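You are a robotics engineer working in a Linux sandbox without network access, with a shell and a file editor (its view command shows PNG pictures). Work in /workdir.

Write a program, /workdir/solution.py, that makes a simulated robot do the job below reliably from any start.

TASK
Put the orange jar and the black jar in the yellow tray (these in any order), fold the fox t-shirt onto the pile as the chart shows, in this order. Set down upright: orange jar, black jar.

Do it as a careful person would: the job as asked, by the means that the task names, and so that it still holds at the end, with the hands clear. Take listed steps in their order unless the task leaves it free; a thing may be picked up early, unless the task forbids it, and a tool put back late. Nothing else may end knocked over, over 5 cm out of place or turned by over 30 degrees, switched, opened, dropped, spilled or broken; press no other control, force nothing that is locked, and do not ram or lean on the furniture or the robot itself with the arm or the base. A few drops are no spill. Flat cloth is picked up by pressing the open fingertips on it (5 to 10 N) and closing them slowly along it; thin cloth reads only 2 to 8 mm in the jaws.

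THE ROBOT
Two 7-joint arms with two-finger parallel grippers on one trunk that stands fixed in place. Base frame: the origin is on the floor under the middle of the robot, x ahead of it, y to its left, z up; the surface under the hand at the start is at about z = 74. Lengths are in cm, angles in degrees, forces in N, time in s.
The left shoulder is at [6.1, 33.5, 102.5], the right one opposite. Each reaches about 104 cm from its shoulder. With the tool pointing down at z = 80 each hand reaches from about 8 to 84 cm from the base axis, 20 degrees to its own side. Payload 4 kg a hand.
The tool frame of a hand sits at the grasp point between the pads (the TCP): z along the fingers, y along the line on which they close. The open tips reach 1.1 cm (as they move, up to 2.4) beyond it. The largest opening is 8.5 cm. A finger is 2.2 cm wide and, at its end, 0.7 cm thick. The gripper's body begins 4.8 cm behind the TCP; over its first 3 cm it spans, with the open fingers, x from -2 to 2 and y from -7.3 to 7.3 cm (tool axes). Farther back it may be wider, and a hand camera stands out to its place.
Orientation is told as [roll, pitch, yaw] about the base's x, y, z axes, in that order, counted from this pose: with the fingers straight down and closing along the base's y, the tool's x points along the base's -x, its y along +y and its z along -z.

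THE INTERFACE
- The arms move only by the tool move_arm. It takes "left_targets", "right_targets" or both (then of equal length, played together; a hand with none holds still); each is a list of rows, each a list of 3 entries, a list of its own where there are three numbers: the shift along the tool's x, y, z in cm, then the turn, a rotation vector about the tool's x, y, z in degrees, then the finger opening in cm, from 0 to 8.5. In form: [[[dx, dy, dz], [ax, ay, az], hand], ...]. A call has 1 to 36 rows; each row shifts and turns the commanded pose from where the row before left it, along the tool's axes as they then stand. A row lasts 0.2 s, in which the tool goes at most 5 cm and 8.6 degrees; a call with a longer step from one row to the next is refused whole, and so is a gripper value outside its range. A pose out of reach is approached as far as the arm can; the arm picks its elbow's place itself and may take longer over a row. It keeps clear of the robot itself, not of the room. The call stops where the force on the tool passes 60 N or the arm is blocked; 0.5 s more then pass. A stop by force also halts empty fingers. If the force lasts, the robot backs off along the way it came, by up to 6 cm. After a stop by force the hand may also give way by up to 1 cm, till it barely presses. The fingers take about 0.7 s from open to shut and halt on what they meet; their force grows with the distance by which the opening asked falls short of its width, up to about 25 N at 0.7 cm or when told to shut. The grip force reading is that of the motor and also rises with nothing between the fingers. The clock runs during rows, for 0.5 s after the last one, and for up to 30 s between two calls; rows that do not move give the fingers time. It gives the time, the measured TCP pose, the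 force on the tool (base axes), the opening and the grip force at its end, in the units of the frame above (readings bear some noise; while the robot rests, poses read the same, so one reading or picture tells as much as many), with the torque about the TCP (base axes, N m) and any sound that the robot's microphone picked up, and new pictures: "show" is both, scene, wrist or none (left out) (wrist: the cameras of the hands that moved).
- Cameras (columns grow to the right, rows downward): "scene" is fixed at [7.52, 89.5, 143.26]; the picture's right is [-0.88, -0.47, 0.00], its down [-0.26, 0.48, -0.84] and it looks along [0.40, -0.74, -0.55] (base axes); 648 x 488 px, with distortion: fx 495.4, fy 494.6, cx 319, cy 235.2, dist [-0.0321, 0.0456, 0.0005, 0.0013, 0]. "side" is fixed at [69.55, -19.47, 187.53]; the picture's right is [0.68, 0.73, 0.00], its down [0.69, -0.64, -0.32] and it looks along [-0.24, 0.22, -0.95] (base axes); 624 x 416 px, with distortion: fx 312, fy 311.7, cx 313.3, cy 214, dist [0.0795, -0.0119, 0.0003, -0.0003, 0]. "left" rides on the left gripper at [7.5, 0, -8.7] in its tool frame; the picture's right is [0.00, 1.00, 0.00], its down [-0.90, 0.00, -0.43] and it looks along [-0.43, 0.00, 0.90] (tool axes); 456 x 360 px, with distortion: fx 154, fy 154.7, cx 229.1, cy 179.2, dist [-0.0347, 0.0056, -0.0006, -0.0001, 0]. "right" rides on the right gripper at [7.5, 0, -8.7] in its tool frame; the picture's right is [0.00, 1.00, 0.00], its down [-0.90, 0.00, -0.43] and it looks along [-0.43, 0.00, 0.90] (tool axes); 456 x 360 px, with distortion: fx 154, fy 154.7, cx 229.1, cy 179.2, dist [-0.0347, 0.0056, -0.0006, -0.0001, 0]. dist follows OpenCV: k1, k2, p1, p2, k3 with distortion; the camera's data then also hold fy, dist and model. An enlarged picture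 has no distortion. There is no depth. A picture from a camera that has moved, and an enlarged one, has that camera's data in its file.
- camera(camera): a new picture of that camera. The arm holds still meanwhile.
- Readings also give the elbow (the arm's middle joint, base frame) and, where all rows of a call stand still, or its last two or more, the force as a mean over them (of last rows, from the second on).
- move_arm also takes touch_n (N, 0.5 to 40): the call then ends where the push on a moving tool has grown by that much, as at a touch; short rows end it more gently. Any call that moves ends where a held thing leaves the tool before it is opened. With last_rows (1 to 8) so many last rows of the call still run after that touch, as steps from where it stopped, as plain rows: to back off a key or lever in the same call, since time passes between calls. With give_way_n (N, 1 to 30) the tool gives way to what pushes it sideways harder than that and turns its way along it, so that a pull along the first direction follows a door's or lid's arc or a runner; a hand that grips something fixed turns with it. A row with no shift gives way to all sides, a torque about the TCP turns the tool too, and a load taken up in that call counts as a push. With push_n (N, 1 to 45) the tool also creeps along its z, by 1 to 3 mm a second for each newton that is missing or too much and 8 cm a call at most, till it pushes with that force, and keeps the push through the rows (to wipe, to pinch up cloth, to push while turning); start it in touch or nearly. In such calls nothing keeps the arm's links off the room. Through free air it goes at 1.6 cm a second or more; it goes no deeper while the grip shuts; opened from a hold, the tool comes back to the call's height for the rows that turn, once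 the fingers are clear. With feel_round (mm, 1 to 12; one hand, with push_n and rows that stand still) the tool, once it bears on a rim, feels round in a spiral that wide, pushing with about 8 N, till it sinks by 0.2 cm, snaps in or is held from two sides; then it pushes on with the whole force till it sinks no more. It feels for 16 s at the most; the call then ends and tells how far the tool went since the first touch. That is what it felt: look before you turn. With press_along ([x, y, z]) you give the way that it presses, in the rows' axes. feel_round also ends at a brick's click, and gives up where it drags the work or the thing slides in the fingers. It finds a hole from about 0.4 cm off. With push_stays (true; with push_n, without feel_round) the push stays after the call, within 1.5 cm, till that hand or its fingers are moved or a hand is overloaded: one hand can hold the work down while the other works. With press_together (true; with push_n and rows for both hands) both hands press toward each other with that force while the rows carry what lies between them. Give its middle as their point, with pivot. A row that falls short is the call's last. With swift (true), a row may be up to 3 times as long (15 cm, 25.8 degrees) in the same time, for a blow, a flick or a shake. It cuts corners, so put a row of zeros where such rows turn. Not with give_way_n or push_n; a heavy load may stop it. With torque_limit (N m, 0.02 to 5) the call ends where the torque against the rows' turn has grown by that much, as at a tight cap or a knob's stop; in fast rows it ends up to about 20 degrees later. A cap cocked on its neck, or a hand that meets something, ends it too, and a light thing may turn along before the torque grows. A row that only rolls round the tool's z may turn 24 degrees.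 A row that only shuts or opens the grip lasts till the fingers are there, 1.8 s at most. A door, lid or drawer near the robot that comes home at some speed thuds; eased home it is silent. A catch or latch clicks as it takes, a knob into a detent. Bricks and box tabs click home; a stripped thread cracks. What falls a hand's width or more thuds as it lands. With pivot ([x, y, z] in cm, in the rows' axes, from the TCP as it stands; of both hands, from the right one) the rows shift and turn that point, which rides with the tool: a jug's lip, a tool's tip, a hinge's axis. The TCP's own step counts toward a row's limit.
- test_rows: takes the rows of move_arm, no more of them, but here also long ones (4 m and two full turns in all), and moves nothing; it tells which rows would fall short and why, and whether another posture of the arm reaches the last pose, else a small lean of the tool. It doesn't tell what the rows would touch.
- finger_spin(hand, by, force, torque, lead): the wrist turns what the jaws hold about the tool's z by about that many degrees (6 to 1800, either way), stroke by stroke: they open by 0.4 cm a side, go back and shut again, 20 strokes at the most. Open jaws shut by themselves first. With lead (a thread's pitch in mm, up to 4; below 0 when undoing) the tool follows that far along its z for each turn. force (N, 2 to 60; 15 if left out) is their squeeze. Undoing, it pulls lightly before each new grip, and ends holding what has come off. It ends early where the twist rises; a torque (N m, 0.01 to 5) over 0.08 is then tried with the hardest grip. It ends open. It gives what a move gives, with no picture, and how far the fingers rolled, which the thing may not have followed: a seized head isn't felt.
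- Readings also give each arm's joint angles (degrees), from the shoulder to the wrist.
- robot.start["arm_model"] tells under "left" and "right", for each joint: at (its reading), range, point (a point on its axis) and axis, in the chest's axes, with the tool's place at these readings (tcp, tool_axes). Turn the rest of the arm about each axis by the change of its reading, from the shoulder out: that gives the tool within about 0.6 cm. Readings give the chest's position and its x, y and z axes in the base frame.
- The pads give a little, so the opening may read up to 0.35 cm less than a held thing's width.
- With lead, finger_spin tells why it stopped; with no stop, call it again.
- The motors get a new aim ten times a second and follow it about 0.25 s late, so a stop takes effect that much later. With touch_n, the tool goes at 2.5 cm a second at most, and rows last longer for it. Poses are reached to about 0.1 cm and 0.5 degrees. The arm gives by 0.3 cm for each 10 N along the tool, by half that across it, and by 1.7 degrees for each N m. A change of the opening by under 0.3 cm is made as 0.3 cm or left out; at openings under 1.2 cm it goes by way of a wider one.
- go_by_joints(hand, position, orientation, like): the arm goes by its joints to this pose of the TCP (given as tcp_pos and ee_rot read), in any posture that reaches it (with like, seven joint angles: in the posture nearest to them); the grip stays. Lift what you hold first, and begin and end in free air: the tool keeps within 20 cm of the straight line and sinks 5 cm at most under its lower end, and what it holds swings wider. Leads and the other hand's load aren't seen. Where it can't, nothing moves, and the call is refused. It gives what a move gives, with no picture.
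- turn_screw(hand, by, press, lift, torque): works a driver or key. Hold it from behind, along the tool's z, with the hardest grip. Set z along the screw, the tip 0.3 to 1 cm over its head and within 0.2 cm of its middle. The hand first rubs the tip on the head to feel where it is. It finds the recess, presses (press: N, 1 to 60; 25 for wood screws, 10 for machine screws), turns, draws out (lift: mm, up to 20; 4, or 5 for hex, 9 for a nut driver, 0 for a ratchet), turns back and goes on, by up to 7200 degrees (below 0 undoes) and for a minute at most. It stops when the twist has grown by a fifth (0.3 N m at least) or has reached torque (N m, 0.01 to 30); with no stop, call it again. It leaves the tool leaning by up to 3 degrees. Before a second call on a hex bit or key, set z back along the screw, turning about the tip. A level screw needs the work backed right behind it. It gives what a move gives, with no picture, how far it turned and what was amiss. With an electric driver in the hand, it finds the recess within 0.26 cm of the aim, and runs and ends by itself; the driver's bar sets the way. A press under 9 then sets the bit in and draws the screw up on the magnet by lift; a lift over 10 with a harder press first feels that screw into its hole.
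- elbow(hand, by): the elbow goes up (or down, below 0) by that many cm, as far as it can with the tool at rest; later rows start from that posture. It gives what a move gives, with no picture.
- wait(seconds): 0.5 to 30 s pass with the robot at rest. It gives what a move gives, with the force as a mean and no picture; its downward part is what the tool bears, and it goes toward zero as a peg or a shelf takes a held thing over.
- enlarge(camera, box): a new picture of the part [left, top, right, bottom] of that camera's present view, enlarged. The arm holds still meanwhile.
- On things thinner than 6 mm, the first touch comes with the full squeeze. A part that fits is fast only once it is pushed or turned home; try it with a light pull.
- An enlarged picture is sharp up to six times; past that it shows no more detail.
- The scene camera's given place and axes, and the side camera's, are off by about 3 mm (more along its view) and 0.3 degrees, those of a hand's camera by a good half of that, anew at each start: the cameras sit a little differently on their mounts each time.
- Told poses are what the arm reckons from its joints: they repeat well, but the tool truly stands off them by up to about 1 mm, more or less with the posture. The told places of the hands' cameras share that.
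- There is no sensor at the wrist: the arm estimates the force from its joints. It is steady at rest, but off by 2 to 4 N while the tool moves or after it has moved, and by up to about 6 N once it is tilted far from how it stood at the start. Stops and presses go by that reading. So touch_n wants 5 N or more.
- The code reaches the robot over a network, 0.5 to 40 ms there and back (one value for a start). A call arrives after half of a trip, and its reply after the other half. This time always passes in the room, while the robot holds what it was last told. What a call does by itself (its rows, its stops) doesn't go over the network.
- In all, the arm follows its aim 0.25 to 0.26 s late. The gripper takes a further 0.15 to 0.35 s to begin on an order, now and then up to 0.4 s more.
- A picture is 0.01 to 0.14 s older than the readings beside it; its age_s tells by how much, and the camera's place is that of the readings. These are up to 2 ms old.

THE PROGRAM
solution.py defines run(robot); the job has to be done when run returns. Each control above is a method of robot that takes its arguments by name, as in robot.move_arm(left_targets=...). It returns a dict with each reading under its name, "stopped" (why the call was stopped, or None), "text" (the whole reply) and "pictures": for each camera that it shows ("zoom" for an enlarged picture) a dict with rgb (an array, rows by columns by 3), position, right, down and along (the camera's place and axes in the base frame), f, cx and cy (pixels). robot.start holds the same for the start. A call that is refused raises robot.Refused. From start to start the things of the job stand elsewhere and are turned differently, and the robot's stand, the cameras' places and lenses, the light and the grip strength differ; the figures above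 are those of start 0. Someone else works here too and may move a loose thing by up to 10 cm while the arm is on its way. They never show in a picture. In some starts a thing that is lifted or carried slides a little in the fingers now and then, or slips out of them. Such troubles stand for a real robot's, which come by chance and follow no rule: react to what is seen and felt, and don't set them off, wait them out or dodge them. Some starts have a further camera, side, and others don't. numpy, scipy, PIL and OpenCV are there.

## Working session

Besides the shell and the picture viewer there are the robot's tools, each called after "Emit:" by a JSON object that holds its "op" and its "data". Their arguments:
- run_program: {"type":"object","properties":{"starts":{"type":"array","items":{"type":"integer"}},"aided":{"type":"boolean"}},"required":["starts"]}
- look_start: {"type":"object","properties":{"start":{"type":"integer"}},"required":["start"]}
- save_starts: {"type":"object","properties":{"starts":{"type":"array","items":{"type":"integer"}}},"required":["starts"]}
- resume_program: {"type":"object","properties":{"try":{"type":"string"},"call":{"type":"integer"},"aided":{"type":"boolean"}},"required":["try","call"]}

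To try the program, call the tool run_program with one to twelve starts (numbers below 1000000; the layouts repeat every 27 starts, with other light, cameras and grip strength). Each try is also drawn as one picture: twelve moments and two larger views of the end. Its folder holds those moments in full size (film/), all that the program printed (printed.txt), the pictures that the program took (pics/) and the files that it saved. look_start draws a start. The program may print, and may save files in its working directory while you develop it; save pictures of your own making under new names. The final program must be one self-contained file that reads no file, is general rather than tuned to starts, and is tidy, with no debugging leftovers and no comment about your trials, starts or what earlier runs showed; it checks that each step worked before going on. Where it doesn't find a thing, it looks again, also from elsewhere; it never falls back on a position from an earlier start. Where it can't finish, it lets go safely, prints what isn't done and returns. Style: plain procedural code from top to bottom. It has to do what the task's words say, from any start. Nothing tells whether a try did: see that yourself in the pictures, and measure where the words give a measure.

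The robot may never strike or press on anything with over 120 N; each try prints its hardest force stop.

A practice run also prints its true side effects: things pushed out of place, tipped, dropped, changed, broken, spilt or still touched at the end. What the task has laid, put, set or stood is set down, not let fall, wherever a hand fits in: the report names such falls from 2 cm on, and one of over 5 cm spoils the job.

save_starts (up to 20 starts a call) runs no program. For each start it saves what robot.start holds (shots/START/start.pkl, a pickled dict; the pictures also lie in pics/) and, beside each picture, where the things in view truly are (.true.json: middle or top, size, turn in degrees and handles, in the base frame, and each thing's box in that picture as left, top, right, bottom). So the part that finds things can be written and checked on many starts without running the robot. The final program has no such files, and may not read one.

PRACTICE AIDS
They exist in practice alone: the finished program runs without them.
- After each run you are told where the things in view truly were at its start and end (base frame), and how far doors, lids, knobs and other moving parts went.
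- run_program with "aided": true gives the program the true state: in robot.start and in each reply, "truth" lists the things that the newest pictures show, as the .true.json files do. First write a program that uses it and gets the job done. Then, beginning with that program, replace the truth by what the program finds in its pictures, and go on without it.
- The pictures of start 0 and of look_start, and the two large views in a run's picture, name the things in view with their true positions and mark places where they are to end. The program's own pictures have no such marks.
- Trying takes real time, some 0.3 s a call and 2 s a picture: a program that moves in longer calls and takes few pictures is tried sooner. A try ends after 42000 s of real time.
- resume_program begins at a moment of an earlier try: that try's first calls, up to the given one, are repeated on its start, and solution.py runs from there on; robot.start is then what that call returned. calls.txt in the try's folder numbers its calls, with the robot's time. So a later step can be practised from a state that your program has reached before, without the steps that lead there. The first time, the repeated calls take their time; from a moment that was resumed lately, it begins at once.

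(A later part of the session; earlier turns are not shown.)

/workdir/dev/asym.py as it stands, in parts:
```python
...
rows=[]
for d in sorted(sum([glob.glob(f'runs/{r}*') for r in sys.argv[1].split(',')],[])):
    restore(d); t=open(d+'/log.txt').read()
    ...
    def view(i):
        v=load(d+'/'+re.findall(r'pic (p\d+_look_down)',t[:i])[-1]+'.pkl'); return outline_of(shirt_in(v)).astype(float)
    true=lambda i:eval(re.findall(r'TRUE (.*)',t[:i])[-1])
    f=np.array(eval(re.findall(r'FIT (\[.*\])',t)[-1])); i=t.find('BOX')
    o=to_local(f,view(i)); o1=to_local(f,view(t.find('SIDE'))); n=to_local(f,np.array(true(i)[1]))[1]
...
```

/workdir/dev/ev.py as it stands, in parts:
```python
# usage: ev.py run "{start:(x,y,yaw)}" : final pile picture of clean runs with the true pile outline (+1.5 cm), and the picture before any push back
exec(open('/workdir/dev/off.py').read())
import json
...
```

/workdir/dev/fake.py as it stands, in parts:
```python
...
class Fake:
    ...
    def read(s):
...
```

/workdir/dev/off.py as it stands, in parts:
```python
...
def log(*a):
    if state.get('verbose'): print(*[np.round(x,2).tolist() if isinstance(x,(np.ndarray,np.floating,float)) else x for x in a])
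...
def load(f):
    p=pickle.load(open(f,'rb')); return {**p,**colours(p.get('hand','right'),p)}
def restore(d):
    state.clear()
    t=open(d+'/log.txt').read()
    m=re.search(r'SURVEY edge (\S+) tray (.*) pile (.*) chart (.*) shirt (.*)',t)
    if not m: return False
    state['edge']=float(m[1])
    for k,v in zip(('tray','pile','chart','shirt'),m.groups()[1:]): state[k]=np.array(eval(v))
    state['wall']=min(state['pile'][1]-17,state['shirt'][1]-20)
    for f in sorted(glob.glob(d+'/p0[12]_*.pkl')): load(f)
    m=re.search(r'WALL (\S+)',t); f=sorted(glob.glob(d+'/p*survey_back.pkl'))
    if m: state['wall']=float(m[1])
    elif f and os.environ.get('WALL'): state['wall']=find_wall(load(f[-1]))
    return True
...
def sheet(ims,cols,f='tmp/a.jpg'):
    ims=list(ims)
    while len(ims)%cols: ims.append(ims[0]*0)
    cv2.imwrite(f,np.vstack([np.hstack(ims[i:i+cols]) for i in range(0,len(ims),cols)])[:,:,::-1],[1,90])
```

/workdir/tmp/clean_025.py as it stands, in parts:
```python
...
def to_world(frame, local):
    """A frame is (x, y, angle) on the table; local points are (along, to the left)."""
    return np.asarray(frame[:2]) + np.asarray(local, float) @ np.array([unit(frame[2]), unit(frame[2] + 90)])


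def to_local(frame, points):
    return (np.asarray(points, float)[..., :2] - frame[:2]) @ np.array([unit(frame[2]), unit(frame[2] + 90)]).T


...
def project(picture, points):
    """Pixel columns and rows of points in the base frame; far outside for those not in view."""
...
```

View /workdir/tmp/a.jpg

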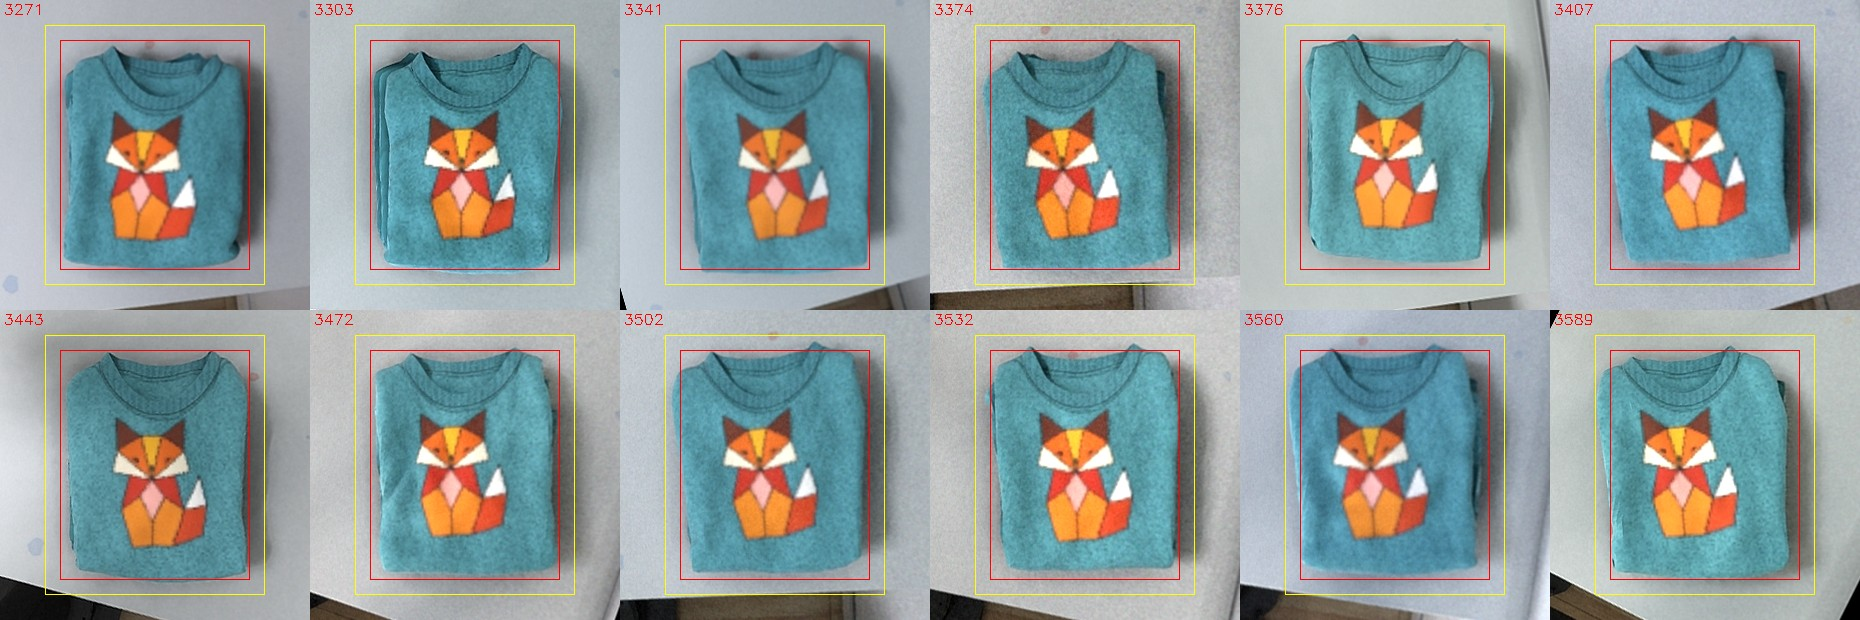

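```bash
cd /workdir; cat > dev/slv.py <<'E'
exec(open('/workdir/dev/off.py').read())
out=[]
for d in sorted(sum([glob.glob(f'runs/{r}*') for r in sys.argv[1].split(',')],[])):
    restore(d); t=open(d+'/log.txt').read()
    f=np.array(eval(re.findall(r'FIT (\[.*\])',t)[-1])); ims=[]
    for i,(lo,hi) in ((t.rfind('FIT'),(26,-26)),(t.find('SIDE'),(14,-10)),(t.find('BOX'),(13,-13))):
        v=load(d+'/'+re.findall(r'pic (p\d+_look_down)',t[:i])[-1]+'.pkl'); T=eval(re.findall(r'TRUE (.*)',t[:i])[-1])
        S=6
        a,b=np.meshgrid(3-np.arange(27*S)/S,lo-np.arange((lo-hi)*S)/S,indexing='ij')
        im=cv2.remap(v['rgb'],project(v,np.dstack([to_world(f,np.stack([a,b],-1)),np.full(a.shape,74.5)])).astype(np.float32),None,cv2.INTER_CUBIC); im=np.clip(im*(200/np.percentile(im,90)),0,255).astype(np.uint8)
        for c in T[0][2:]:
            q=to_local(f,np.array(c)); cv2.circle(im,(int((lo-q[1])*S),int((3-q[0])*S)),3,(255,0,0),-1)
        cv2.putText(im,f"{d[-4:]} {T[-1]-74:.1f}",(3,14),0,0.45,(255,0,0),1); ims.append(im)
    out.append(np.hstack(ims))
sheet(out,3)
E
python3 dev/slv.py 024
```

```text
(no output)
```

View /workdir/tmp/a.jpg

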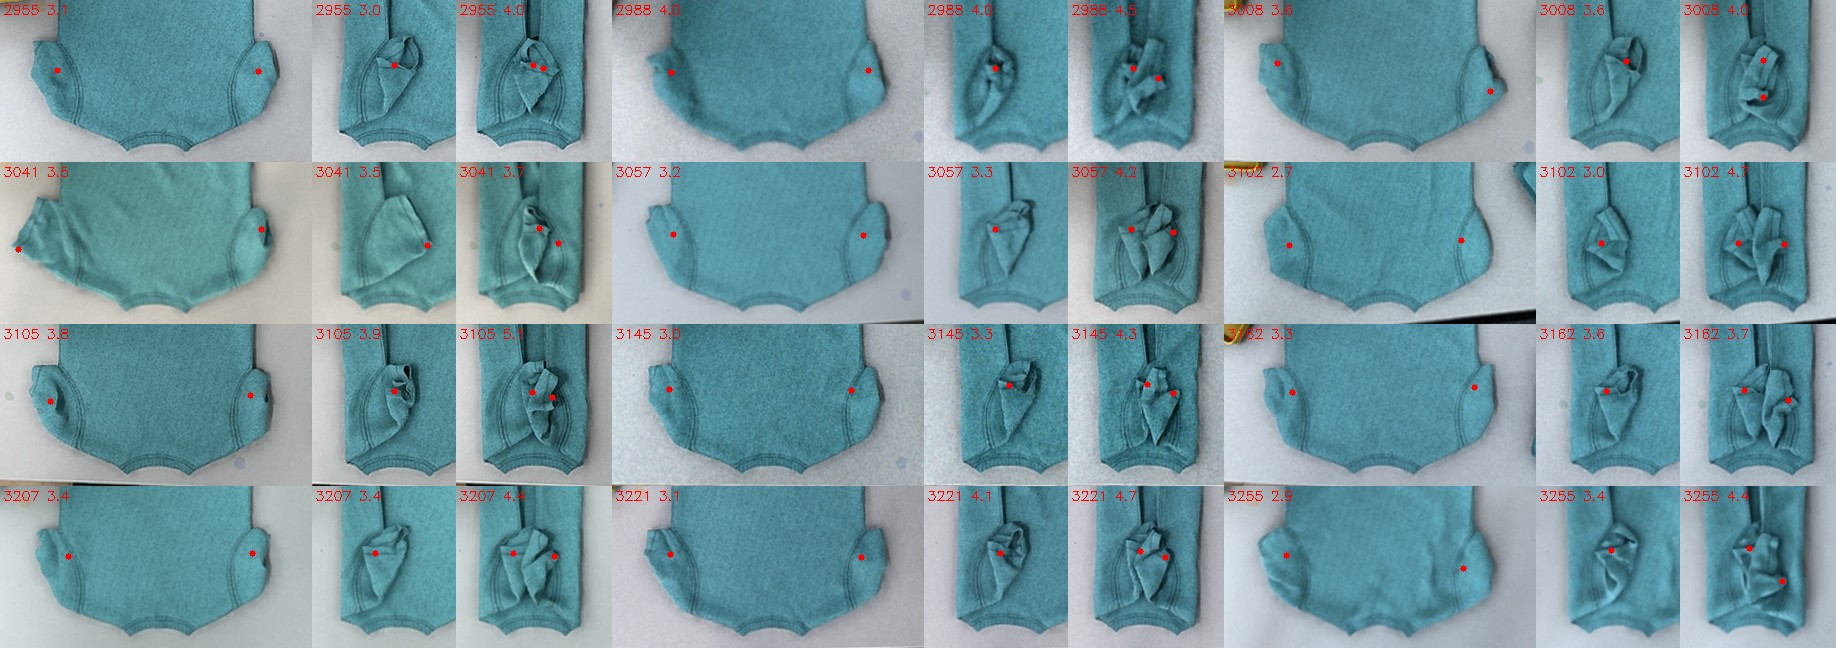

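```bash
cd /workdir && cmp solution.py tmp/clean_025.py && echo same && wc -l solution.py && ls && ls -d */025* 2>/dev/null | head -20; ls -d 025* 2>/dev/null | head
```

```text
same
1500 solution.py
__pycache__
dev
pics
runs
shots
solution.py
src
start0
tmp
runs/025_start3271
runs/025_start3303
runs/025_start3341
runs/025_start3374
runs/025_start3376
runs/025_start3407
runs/025_start3443
runs/025_start3472
runs/025_start3502
runs/025_start3532
runs/025_start3560
runs/025_start3589
```

```bash
cd /workdir && for d in runs/025_*; do echo "$d $(wc -l < $d/calls.txt) printed:$(wc -c < $d/printed.txt)"; done; ls runs/025_start3374; head -30 runs/025_start3374/calls.txt | cut -c1-220
```

```text
runs/025_start3271 163 printed:0
runs/025_start3303 162 printed:0
runs/025_start3341 162 printed:0
runs/025_start3374 175 printed:0
runs/025_start3376 134 printed:0
runs/025_start3407 134 printed:0
runs/025_start3443 135 printed:0
runs/025_start3472 142 printed:0
runs/025_start3502 144 printed:0
runs/025_start3532 131 printed:0
runs/025_start3560 143 printed:0
runs/025_start3589 132 printed:0
calls.txt
film
film.png
pics
printed.txt
solution.py
1 13.3 s go_by_joints
2 25.3 s go_by_joints
3 26.5 s move_arm
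4 26.5 s camera
5 26.6 s camera
6 27.9 s move_arm
7 27.9 s camera
8 28.0 s camera
9 30.5 s move_arm
10 30.5 s camera
11 30.6 s enlarge
12 34.5 s move_arm
13 34.5 s camera
14 34.6 s enlarge
15 34.8 s camera
16 37.0 s move_arm
17 37.0 s camera
18 37.0 s enlarge
19 40.5 s move_arm
20 40.5 s camera
21 41.6 s move_arm
22 41.7 s camera
23 42.7 s move_arm
24 42.8 s camera
25 43.8 s move_arm
26 46.3 s move_arm
27 47.7 s move_arm
28 49.6 s move_arm
29 49.6 s camera
30 54.2 s move_arm
```

```bash
cd /workdir && sed -n 1,420p solution.py
```

```text
import itertools

import cv2
import numpy as np
from scipy import ndimage, optimize
from scipy.spatial.transform import Rotation

HANDS = ("left", "right")
TABLE = 74.0
SHOULDER = {"left": np.array([6.1, 33.5, 102.5]), "right": np.array([6.1, -33.5, 102.5])}
UPPER_ARM, FOREARM, HAND_LENGTH = 42.1, 31.4, 31.0

state = {}


class Unfinished(Exception):
    """A step of the job could not be done."""


class Untidy(Unfinished):
    """The shirt has come out of shape and has to be spread anew."""


# ---------------------------------------------------------------- geometry

def unit(degrees):
    return np.array([np.cos(np.radians(degrees)), np.sin(np.radians(degrees))])


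def bearing(vector):
    return float(np.degrees(np.arctan2(vector[1], vector[0])))


def wrap(degrees, period=360.0):
    return (degrees + period / 2) % period - period / 2


def norm(vector):
    return float(np.linalg.norm(vector))


def at(xy, height):
    """The point over xy at a height above the table."""
    return np.array([xy[0], xy[1], TABLE + height])


def to_world(frame, local):
    """A frame is (x, y, angle) on the table; local points are (along, to the left)."""
    return np.asarray(frame[:2]) + np.asarray(local, float) @ np.array([unit(frame[2]), unit(frame[2] + 90)])


def to_local(frame, points):
    return (np.asarray(points, float)[..., :2] - frame[:2]) @ np.array([unit(frame[2]), unit(frame[2] + 90)]).T


# ---------------------------------------------------------------- arms
# A pose is [x, y, z, heading, lean x, lean y, opening]. The heading is the side on which
# the hand's camera sits; the lean tilts the fingers from straight down, in degrees.

def tool_axes(pose):
    x = unit(pose[3])
    upright = np.array([[x[0], x[1], 0], [x[1], -x[0], 0], [0, 0, -1]])
    return cv2.Rodrigues(np.radians([pose[5], -pose[4], 0]))[0] @ upright


def outward(hand, point):
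    return bearing(np.asarray(point)[:2] - SHOULDER[hand][:2])


def wrist_of(pose):
    return pose[:3] - HAND_LENGTH * tool_axes(pose)[:, 2]


def strain(hand, pose):
    """Above zero where the arm would be too stretched or its wrist too bent."""
    line = wrist_of(pose) - SHOULDER[hand]
    span = norm(line)
    slope = np.arcsin(line[2] / span)
    slope -= np.arccos(np.clip((span ** 2 + FOREARM ** 2 - UPPER_ARM ** 2) / (2 * span * FOREARM), -1, 1))
    forearm = np.append(unit(bearing(line)) * np.cos(slope), np.sin(slope))
    bend = np.degrees(np.arccos(np.clip(forearm @ tool_axes(pose)[:, 2], -1, 1)))
    return max(span - 71.5, (bend - 112) / 3)


def make_pose(hand, point, heading, opening, lean=(0, 0)):
    """A pose at the point, leaning outward as much as the arm needs to get there."""
    for extra in range(0, 100, 2):
        pose = np.array([*point, heading, *(np.asarray(lean) + extra * unit(outward(hand, point))), opening], float)
        if strain(hand, pose) <= 0:
            break
    centre = outward(hand, wrist_of(pose))
    pose[3] = centre + wrap(heading - centre)
    return pose


def measured_pose(hand):
    reading = state["reading"]
    axes = Rotation.from_euler("xyz", reading[hand + "_ee_rot"], degrees=True).as_matrix() * [-1, 1, -1]
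    lean = unit(bearing(axes[:, 2])) * np.degrees(np.arccos(np.clip(-axes[2, 2], -1, 1)))
    heading = bearing(Rotation.from_rotvec([-lean[1], lean[0], 0], degrees=True).apply(axes[:, 0]))
    pose = np.array([*reading[hand + "_tcp_pos"], heading, *lean, state["opening"][hand]])
    roll = reading[hand + "_joint angles"][6] * (1 if hand == "right" else -1)
    centre = outward(hand, wrist_of(pose)) + roll
    pose[3] = centre + wrap(heading - centre)
    return pose


def pose_of(hand):
    return state["aim"][hand].copy()


def width_of(hand):
    return state["reading"][hand + "_width"]


def changed(pose, shift=(0, 0, 0), opening=None):
    pose = pose.copy()
    pose[:3] += shift
    if opening is not None:
        pose[6] = opening
    return pose


def move(ways, pace=4.8, **options):
    """Takes each hand through its poses, at most pace cm a row; the hands keep in step."""
    ways = {hand: np.atleast_2d(way) for hand, way in ways.items()}
    legs = max(len(way) for way in ways.values())
    paces = np.broadcast_to(pace, legs)
    if paces.max() > 5:
        options["swift"] = True
    track = {hand: [pose_of(hand)] for hand in ways}
    for leg in range(legs):
        ends = {hand: way[min(leg, len(way) - 1)] for hand, way in ways.items()}
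        count = 1
        for hand, end in ends.items():
            gap = end - track[hand][-1]
            turn = np.hypot(gap[3], norm(gap[4:6])) + 0.4 * min(abs(gap[3]), norm(gap[4:6]))
            roll = abs(gap[3] - outward(hand, wrist_of(end)) + outward(hand, wrist_of(track[hand][-1])))
            count = max(count, int(np.ceil(max(norm(gap[:3]) / paces[leg], turn / (12 if paces[leg] > 5 else 8.4), roll / 10.5))))
        for hand, end in ends.items():
            track[hand] += [changed(pose, opening=end[6]) for pose in np.linspace(track[hand][-1], end, count + 1)[1:]]
    rows = {hand: [] for hand in ways}
    for hand, poses in track.items():
        axes = [tool_axes(pose) for pose in poses]
        for i in range(len(poses) - 1):
            shift = axes[i].T @ (poses[i + 1][:3] - poses[i][:3])
            turn = Rotation.from_matrix(axes[i].T @ axes[i + 1]).as_rotvec(degrees=True)
            rows[hand].append([shift.tolist(), turn.tolist(), float(poses[i + 1][6])])
    for first in range(0, len(rows[hand]), 36):
        targets = {hand + "_targets": part[first:first + 36] for hand, part in rows.items()}
        state["reading"] = state["robot"].move_arm(**targets, **options)
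        if state["reading"]["stopped"]:
            break
    arrived = not state["reading"]["stopped"]
    for hand in ways:
        end = track[hand][-1]
        state["opening"][hand] = end[6]
        actual = measured_pose(hand)
        miss = norm(actual[:3] - end[:3]) + 0.1 * norm(actual[3:6] - end[3:6])
        slack = 1.0 if end[2] < TABLE + 3.2 else 0.22
        state["aim"][hand] = end if miss < slack and not state["reading"]["stopped"] else actual
        arrived = arrived and miss < 1.5
    return arrived


def swivel_of(hand):
    """How far the elbow has swung sideways about the line from the shoulder to the wrist."""
    line = wrist_of(measured_pose(hand)) - SHOULDER[hand]
    side = np.append(unit(bearing(line) + 90), 0)
    elbow = np.asarray(state["reading"][hand + "_elbow"]) - SHOULDER[hand]
    return abs(bearing([elbow @ np.cross(line / norm(line), side), elbow @ side]))


def go_upright(hand, pose):
    """Takes a hand to a pose in free air, in the posture with the elbow up and ahead."""
    side = 1 if hand == "right" else -1
    ahead = outward(hand, wrist_of(pose))
    angles = Rotation.from_matrix(tool_axes(pose) * [-1, 1, -1]).as_euler("xyz", degrees=True)
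    try:
        state["reading"] = state["robot"].go_by_joints(
            hand=hand, position=pose[:3].tolist(), orientation=angles.tolist(),
            like=[side * ahead, 25, 0, 75, 0, 85, side * float(wrap(pose[3] - ahead))])
        state["aim"][hand] = measured_pose(hand)
    except state["robot"].Refused:
        move({hand: pose})


def raise_elbow(hand):
    if swivel_of(hand) > 17:
        try:
            state["reading"] = state["robot"].elbow(hand=hand, by=20)
        except state["robot"].Refused:
            return
        if norm(measured_pose(hand)[:3] - pose_of(hand)[:3]) > 0.22:
            state["aim"][hand] = measured_pose(hand)


def best_order(ways):
    """The gap that the arms keep on their ways, and whether they should move together or in turn for it."""
    tracks = [np.vstack([pose_of(hand), ways[hand]]) for hand in HANDS]
    tracks = [np.pad(track, [(0, max(map(len, tracks)) - len(track)), (0, 0)], "edge") for track in tracks]
    tracks = [np.vstack([np.linspace(*leg, 6) for leg in zip(track, track[1:])]) for track in tracks]
    left, right = ([arm_balls(hand, pose) for pose in track] for hand, track in zip(HANDS, tracks))
    gaps = np.minimum([[gap_between(one, other) for other in right] for one in left], 5)
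    return max((gaps.diagonal().min() + 0.5, [HANDS]), (min(*gaps[:, 0], *gaps[-1]), [["left"], ["right"]]),
               (min(*gaps[0], *gaps[:, -1]), [["right"], ["left"]]), key=lambda choice: choice[0])


def travel(ways):
    """Moves empty hands through free air with their elbows up; if they would meet, one makes way or waits."""
    for hand in ways:
        if abs(state["reading"][hand + "_joint angles"][2]) > 60 and pose_of(hand)[2] > TABLE + 20:
            go_upright(hand, pose_of(hand))
        raise_elbow(hand)
    turns = [list(ways)]
    if len(ways) == 2:
        choices = [(*best_order(ways), ways)]
        for hand in HANDS:
            sidestep = changed(pose_of(hand), (0, 0.36 * SHOULDER[hand][1], 0))
            if choices[0][0] < 3.5 and awkwardness(hand, sidestep) < 1:
                detour = {**ways, hand: np.vstack([sidestep, ways[hand]])}
                choices.append((*best_order(detour), detour))
        _, turns, ways = max(choices, key=lambda choice: choice[0])
    arrived = all([move({hand: ways[hand] for hand in hands}, pace=9) for hands in turns])
    for hand in ways:
        raise_elbow(hand)
    return arrived


def other_than(hand):
    return HANDS[1 - HANDS.index(hand)]


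def tip_height(pose):
    """How far the lowest fingertip corner lies under the TCP."""
    reach = 2.4 - 5.7 * (1 - np.sqrt(1 - ((pose[6] / 2 - 0.55) / 5.7) ** 2))
    x, y, z = tool_axes(pose)[2]
    return -z * reach + 1.1 * abs(x) + (pose[6] / 2 + 0.7) * abs(y)


def tips_at(pose, height):
    pose = pose.copy()
    pose[2] = TABLE + height + tip_height(pose)
    return pose


def begin(robot):
    state.clear()
    state.update(robot=robot, reading=robot.start)
    state["opening"] = {hand: min(8.5, robot.start[hand + "_width"]) for hand in HANDS}
    state["aim"] = {hand: measured_pose(hand) for hand in HANDS}


# ---------------------------------------------------------------- pictures
# Pictures are redrawn as maps of a level plane: rows run along x, columns along y.

CELL = 0.2
MAP_ORIGIN = np.array([12.0, -105.0])
MAP_SHAPE = (500, 1000)
MAP_XY = np.stack(np.indices(MAP_SHAPE), -1).astype(np.float32) * CELL + MAP_ORIGIN.astype(np.float32)


def take_picture(camera, box=None):
    if box is None:
        reply = state["robot"].camera(camera=camera)
    else:
        reply = state["robot"].enlarge(camera=camera, box=[int(round(edge)) for edge in box])
    return reply["pictures"][camera if box is None else "zoom"]


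def project(picture, points):
    """Pixel columns and rows of points in the base frame; far outside for those not in view."""
    axes = np.array([picture["right"], picture["down"], picture["along"]], np.float32)
    local = (np.asarray(points, np.float32) - np.asarray(picture["position"], np.float32)) @ axes.T
    depth = np.maximum(local[..., 2], 1e-3)
    x, y = np.clip(local[..., 0] / depth, -3, 3), np.clip(local[..., 1] / depth, -3, 3)
    if picture.get("dist") is not None:
        k1, k2, p1, p2, k3 = (float(k) for k in picture["dist"])
        r2 = x * x + y * y
        gain = np.where(r2 < 5, 1 + r2 * (k1 + r2 * (k2 + r2 * k3)), 1)
        x, y = x * gain + 2 * p1 * x * y + p2 * (r2 + 2 * x * x), y * gain + p1 * (r2 + 2 * y * y) + 2 * p2 * x * y
    return np.stack([picture["cx"] + picture["f"] * x, picture["cy"] + picture.get("fy", picture["f"]) * y], -1)


def to_map(picture, height, layer=None):
    """The picture, or a layer made from it, drawn onto the plane at that height above the table."""
    points = np.dstack([MAP_XY, np.full(MAP_SHAPE, TABLE + height, np.float32)])
    pixels = project(picture, points).astype(np.float32)
    return cv2.remap(picture["rgb"] if layer is None else layer.astype(np.float32), pixels, None, cv2.INTER_LINEAR)


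def aimed_picture(hand, centre, radius, height=0.0):
    """An enlarged picture of a patch of the table, from the part of the view that the fingers leave free."""
    whole = take_picture(hand)
    rows, columns = whole["rgb"].shape[:2]
    ring = project(whole, [at(np.asarray(centre)[:2] + radius * unit(angle), height) for angle in range(0, 360, 30)])
    free = free_rows(whole)
    low, high = np.maximum(ring.min(0), 0), np.minimum(ring.max(0), [columns, free])
    tall = np.clip(max(high[1] - low[1], (high[0] - low[0]) * rows / columns), rows / 6, free)
    half = np.array([tall * columns / rows, tall]) / 2
    middle = np.clip((low + high) / 2, half, [columns, free] - half)
    return take_picture(hand, [*(middle - half), *(middle + half)])


def free_rows(picture):
    """The rows of a hand's picture that lie above its fingers."""
    return int(picture["cy"] + 0.07 * picture["f"])


def colours(hand, picture):
    """Layers that tell how teal, orange, yellow, dark or table-like each pixel is: positive means yes."""
    rgb = cv2.GaussianBlur(picture["rgb"].astype(np.float32), (0, 0), 0.7)
    seen = np.zeros(rgb.shape[:2], bool)
    seen[1:max(free_rows(picture), 2), 1:-1] = True
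    seen[-1] = False
    samples = rgb[seen][::7]
    if hand not in state.setdefault("cast", {}):
        bright = samples[samples.min(1) >= np.median(samples.min(1))]
        state["cast"][hand] = np.median(bright / bright.mean(1, keepdims=True), 0)
    samples = samples / state["cast"][hand]
    plain = samples[(np.ptp(samples, axis=1) < 0.12 * samples.max(1)) & (samples.min(1) > 50)]
    rgb /= np.median(plain, 0) * state["cast"][hand] if len(plain) > 200 else 150 * state["cast"][hand]
    red, green, blue = rgb.transpose(2, 0, 1)
    top = rgb.max(2) + 0.08
    layers = {
        "teal": (np.minimum(green, 1.1 * blue) - red) / top - 0.18,
        "warm": (red - blue) / top - 0.42,
        "orange": np.minimum((red - blue) / top - 0.36, (red - green) / top - 0.26),
        "yellow": np.minimum((green - blue) / top - 0.28, 0.27 - (red - green) / top),
        "dark": np.log(0.8 / (top + 2 * np.maximum(red - blue, 0))),
        "table": np.minimum(rgb.min(2) - 0.5, 0.14 - np.ptp(rgb, axis=2) / top),
        "light": rgb.mean(2),
        "seen": np.ones_like(top),
    }
    return {"whole": layers, **{name: layer * seen for name, layer in layers.items()}}


def look(hand, centre=None, radius=None, height=0.0):
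    """A view: a new picture of a hand's camera with its colour layers."""
    picture = take_picture(hand) if centre is None else aimed_picture(hand, centre, radius, height)
    return {**picture, **colours(hand, picture)}


def mask_of(view, colour, height=0.0):
    return to_map(view, height, view[colour]) > 0


def disc(radius):
    size = 2 * int(round(radius / CELL)) + 1
    return cv2.getStructuringElement(cv2.MORPH_ELLIPSE, (size, size))


def grown(mask, radius):
    """The mask widened by a radius in cm, or narrowed if that is negative."""
    return (cv2.dilate if radius > 0 else cv2.erode)(mask.astype(np.uint8), disc(abs(radius))) > 0


def blobs(mask, least):
    """The connected parts of a mask with at least that many square cm, the largest first."""
    _, labels, stats, _ = cv2.connectedComponentsWithStats(mask.astype(np.uint8))
    areas = stats[1:, cv2.CC_STAT_AREA] * CELL ** 2
    return [labels == i + 1 for i in np.argsort(-areas)[:8] if areas[i] >= least]


def area_of(mask):
    return np.count_nonzero(mask) * CELL ** 2


def outline_of(mask):
    """The outer contour of a mask's largest part, anticlockwise seen from above."""
    contours, _ = cv2.findContours(mask.astype(np.uint8), cv2.RETR_EXTERNAL, cv2.CHAIN_APPROX_NONE)
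    points = (max(contours, key=cv2.contourArea)[:, 0, ::-1] * CELL + MAP_ORIGIN).astype(np.float32)
    return points if cv2.contourArea(points, True) > 0 else points[::-1].copy()


def drawn(polygon):
    cells = np.round((np.asarray(polygon) - MAP_ORIGIN)[:, ::-1] / CELL * 16).astype(np.int32)
    return cv2.fillPoly(np.zeros(MAP_SHAPE, np.uint8), [cells], 1, shift=4) > 0


def distances_to(mask):
    """A map of the distance to a mask's border, negative inside it."""
    inside = mask.astype(np.uint8)
    return (cv2.distanceTransform(1 - inside, cv2.DIST_L2, 5) - cv2.distanceTransform(inside, cv2.DIST_L2, 5)) * CELL


def hull_of(points):
    return cv2.convexHull(np.ascontiguousarray(points, np.float32))[:, 0]


def evenly_round(polygon, count):
    closed = np.vstack([polygon, polygon[:1]])
    way = np.append(0, np.cumsum(np.linalg.norm(np.diff(closed, axis=0), axis=1)))
    return np.column_stack([np.interp(np.arange(count) * way[-1] / count, way, part) for part in closed.T])


def sample(layer, points):
    cells = (np.asarray(points) - MAP_ORIGIN) / CELL
    return ndimage.map_coordinates(layer, [cells[..., 0], cells[..., 1]], order=1, mode="nearest")


def box_around(points):
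    """The frame, length and width of the smallest rectangle around the points."""
    centre, size, angle = cv2.minAreaRect(np.ascontiguousarray(points, np.float32))
    return np.array([*centre, angle + (90 if size[1] > size[0] else 0)]), max(size), min(size)


def rectangle(frame, length, width):
    return to_world(frame, np.array([[1, 1], [-1, 1], [-1, -1], [1, -1]]) * [length / 2, width / 2])


def hidden_by(view, footprint, height):
    """The part of the table that a block on this footprint covers in a view."""
    eye = np.asarray(view["position"])
    top = eye[:2] + (footprint - eye[:2]) * (eye[2] - TABLE) / (eye[2] - TABLE - height)
    return drawn(hull_of(np.vstack([footprint, top])))


# ---------------------------------------------------------------- the things on the table
```

```bash
cd /workdir && cmp solution.py tmp/clean_025.py && echo same; for d in runs/025_*; do cmp $d/solution.py solution.py; python3 - "$d" <<'E'
import sys
d=sys.argv[1]
m={'go_by_joints':'J','move_arm':'m','camera':'c','enlarge':'z','elbow':'e','wait':'w'}
L=[l.split() for l in open(d+'/calls.txt')]
print(d[-4:],L[-1][1],''.join(m.get(l[3],'?')+('!' if len(l)>4 else '') for l in L))
E
done; grep -h -v -E '^[0-9]+ [0-9.]+ s [a-z_]+$' runs/025_*/calls.txt | head -20
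```

```text
same
3271 316.0 JJmccmccmccmczmczcmczmecmmmmcmcmmmmmczmcmmmmcmcmmmmemeczemczmmmmmmczmemmmmmmmczmmmmmmmmczmmmmmmczmemmmmemczmemmmmmczmczmmmmmmmczmczmemmmmmmczmmmmemmmmmmeczemczmczm
3303 315.0 JJmccmccmccmczmczcmczmcmmmmcmcmmmmemczmcmmmmcmcmmmmemczmczmmmmmmczmemmmmmmmczmmmmmmmmczmmmmmmczmmmmmmczmemmmmmczmczmmmmmmmczmczmemmmmmmczmmmmemmmmmmeczemeczemeczm
3341 313.0 JJmccmccmczmczcmczmcmmmmcmcmmmmemczmcmmmmcmcmmmmmczmczmmmmmczmmmmmmczmeemmmmmmmczmmmmmmmmczmmmmmmczmmmmmmczmemmmmmczmczmmmmmmmczmczmemmmmmmczmmmmemmmmmmczmczmeczm
3374 350.9 JJmccmccmczmczcmczmcmcmcmmmmcmcmmmmmczmcmmmmcmcmmmmmczmczmmmmmczmmmmmmczmemmmmmmmczmmmmmmmemczmmmmmmmczmmmmmmczmemmmmmczmczmmmmmmczmczmemmmmmmczmmmmemmmmmeczmemmmmmeczemczmczm
3376 256.3 JJmccmczmczcmczmcmmmmcmcmmmmmczmcmmmmcmcmmmmmczmczmemmmmmczmmmmmmmmczmmmmmmmmczmmmmmmmczmmmmmemczmmmmmmczmczmczmemmmmmemeczmmmmczmeczm
3407 244.0 JJmccmczmczcmczmcmmmmcmcmmmmemczmcmmmmcmcmmmmmczmczmmmmmmczmmmmmmmmczmmmmmmmmczmmmmmmmczmmmmmmczmmmmmmczmczmczmeemmmmmemczmmmmczmeczme
3443 244.5 JJmccmczmczcmczmcmmmmcmcmmmmmczmcmmmmcmcmmmmemeczemczmmmmmmczmemmmmmmmczmmmmmmmmczmmmmmemczmmmmmmczmmmmmmczmczmczmemmmmmemeczmmmmczmczm
3472 285.1 JJmccmczmczcmczmcmmmmcmcmmmmmczmcmmmmcmcmmmmmczmczmmmmmmczmemmmmmmmczmmmmmmmmczmmmmmmmczmmmmmemczmmmmmemeczemeczJmczmczmemmmmmemeczJmmmmczmczm
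3502 261.8 JJmccmccmczmczcmczmcmmmmcmcmmmmemeczmcmczmcmmmmcmcmmmmmczmczmmmmmmczmemmmmmmmczmmmmmmmmczmmmmmemczmmmmmmczmemmmmmczmczmczmemmmmmemczmmmmczmeczem
3532 239.7 JJmccmczmczcmczmcmmmmcmcmmmmmczmcmmmmcmcmmmmmczmczmmmmmmczmmmmmmmmczmmmmmmmmczmmmmmmczmmmmmemczmmmmmmczmczmczmemmmmmmeczmmmmczmeczm
3560 269.7 JJmccmczmczcmczmcmmmmcmmmczmcmmmmcmcmmmmmczmcmmmmcmcmmmmmczmczmmmmmmczmmmmmmmmczmmmmmmmmczmmmmmmczmmmmmmczmmmmmmczmczmczmemmmmmemeczmmmmczmeczm
3589 235.7 JJmccmczmczcmczmcmmmmcmcmmmmmczmcmmmmcmcmmmmmczmczmemmmmmczmemmmmmmmczmmmmmmmmczmmmmmemczmmmmmmczmmmmmmczmczmczmemmmmmemczmmmmczmczm
```

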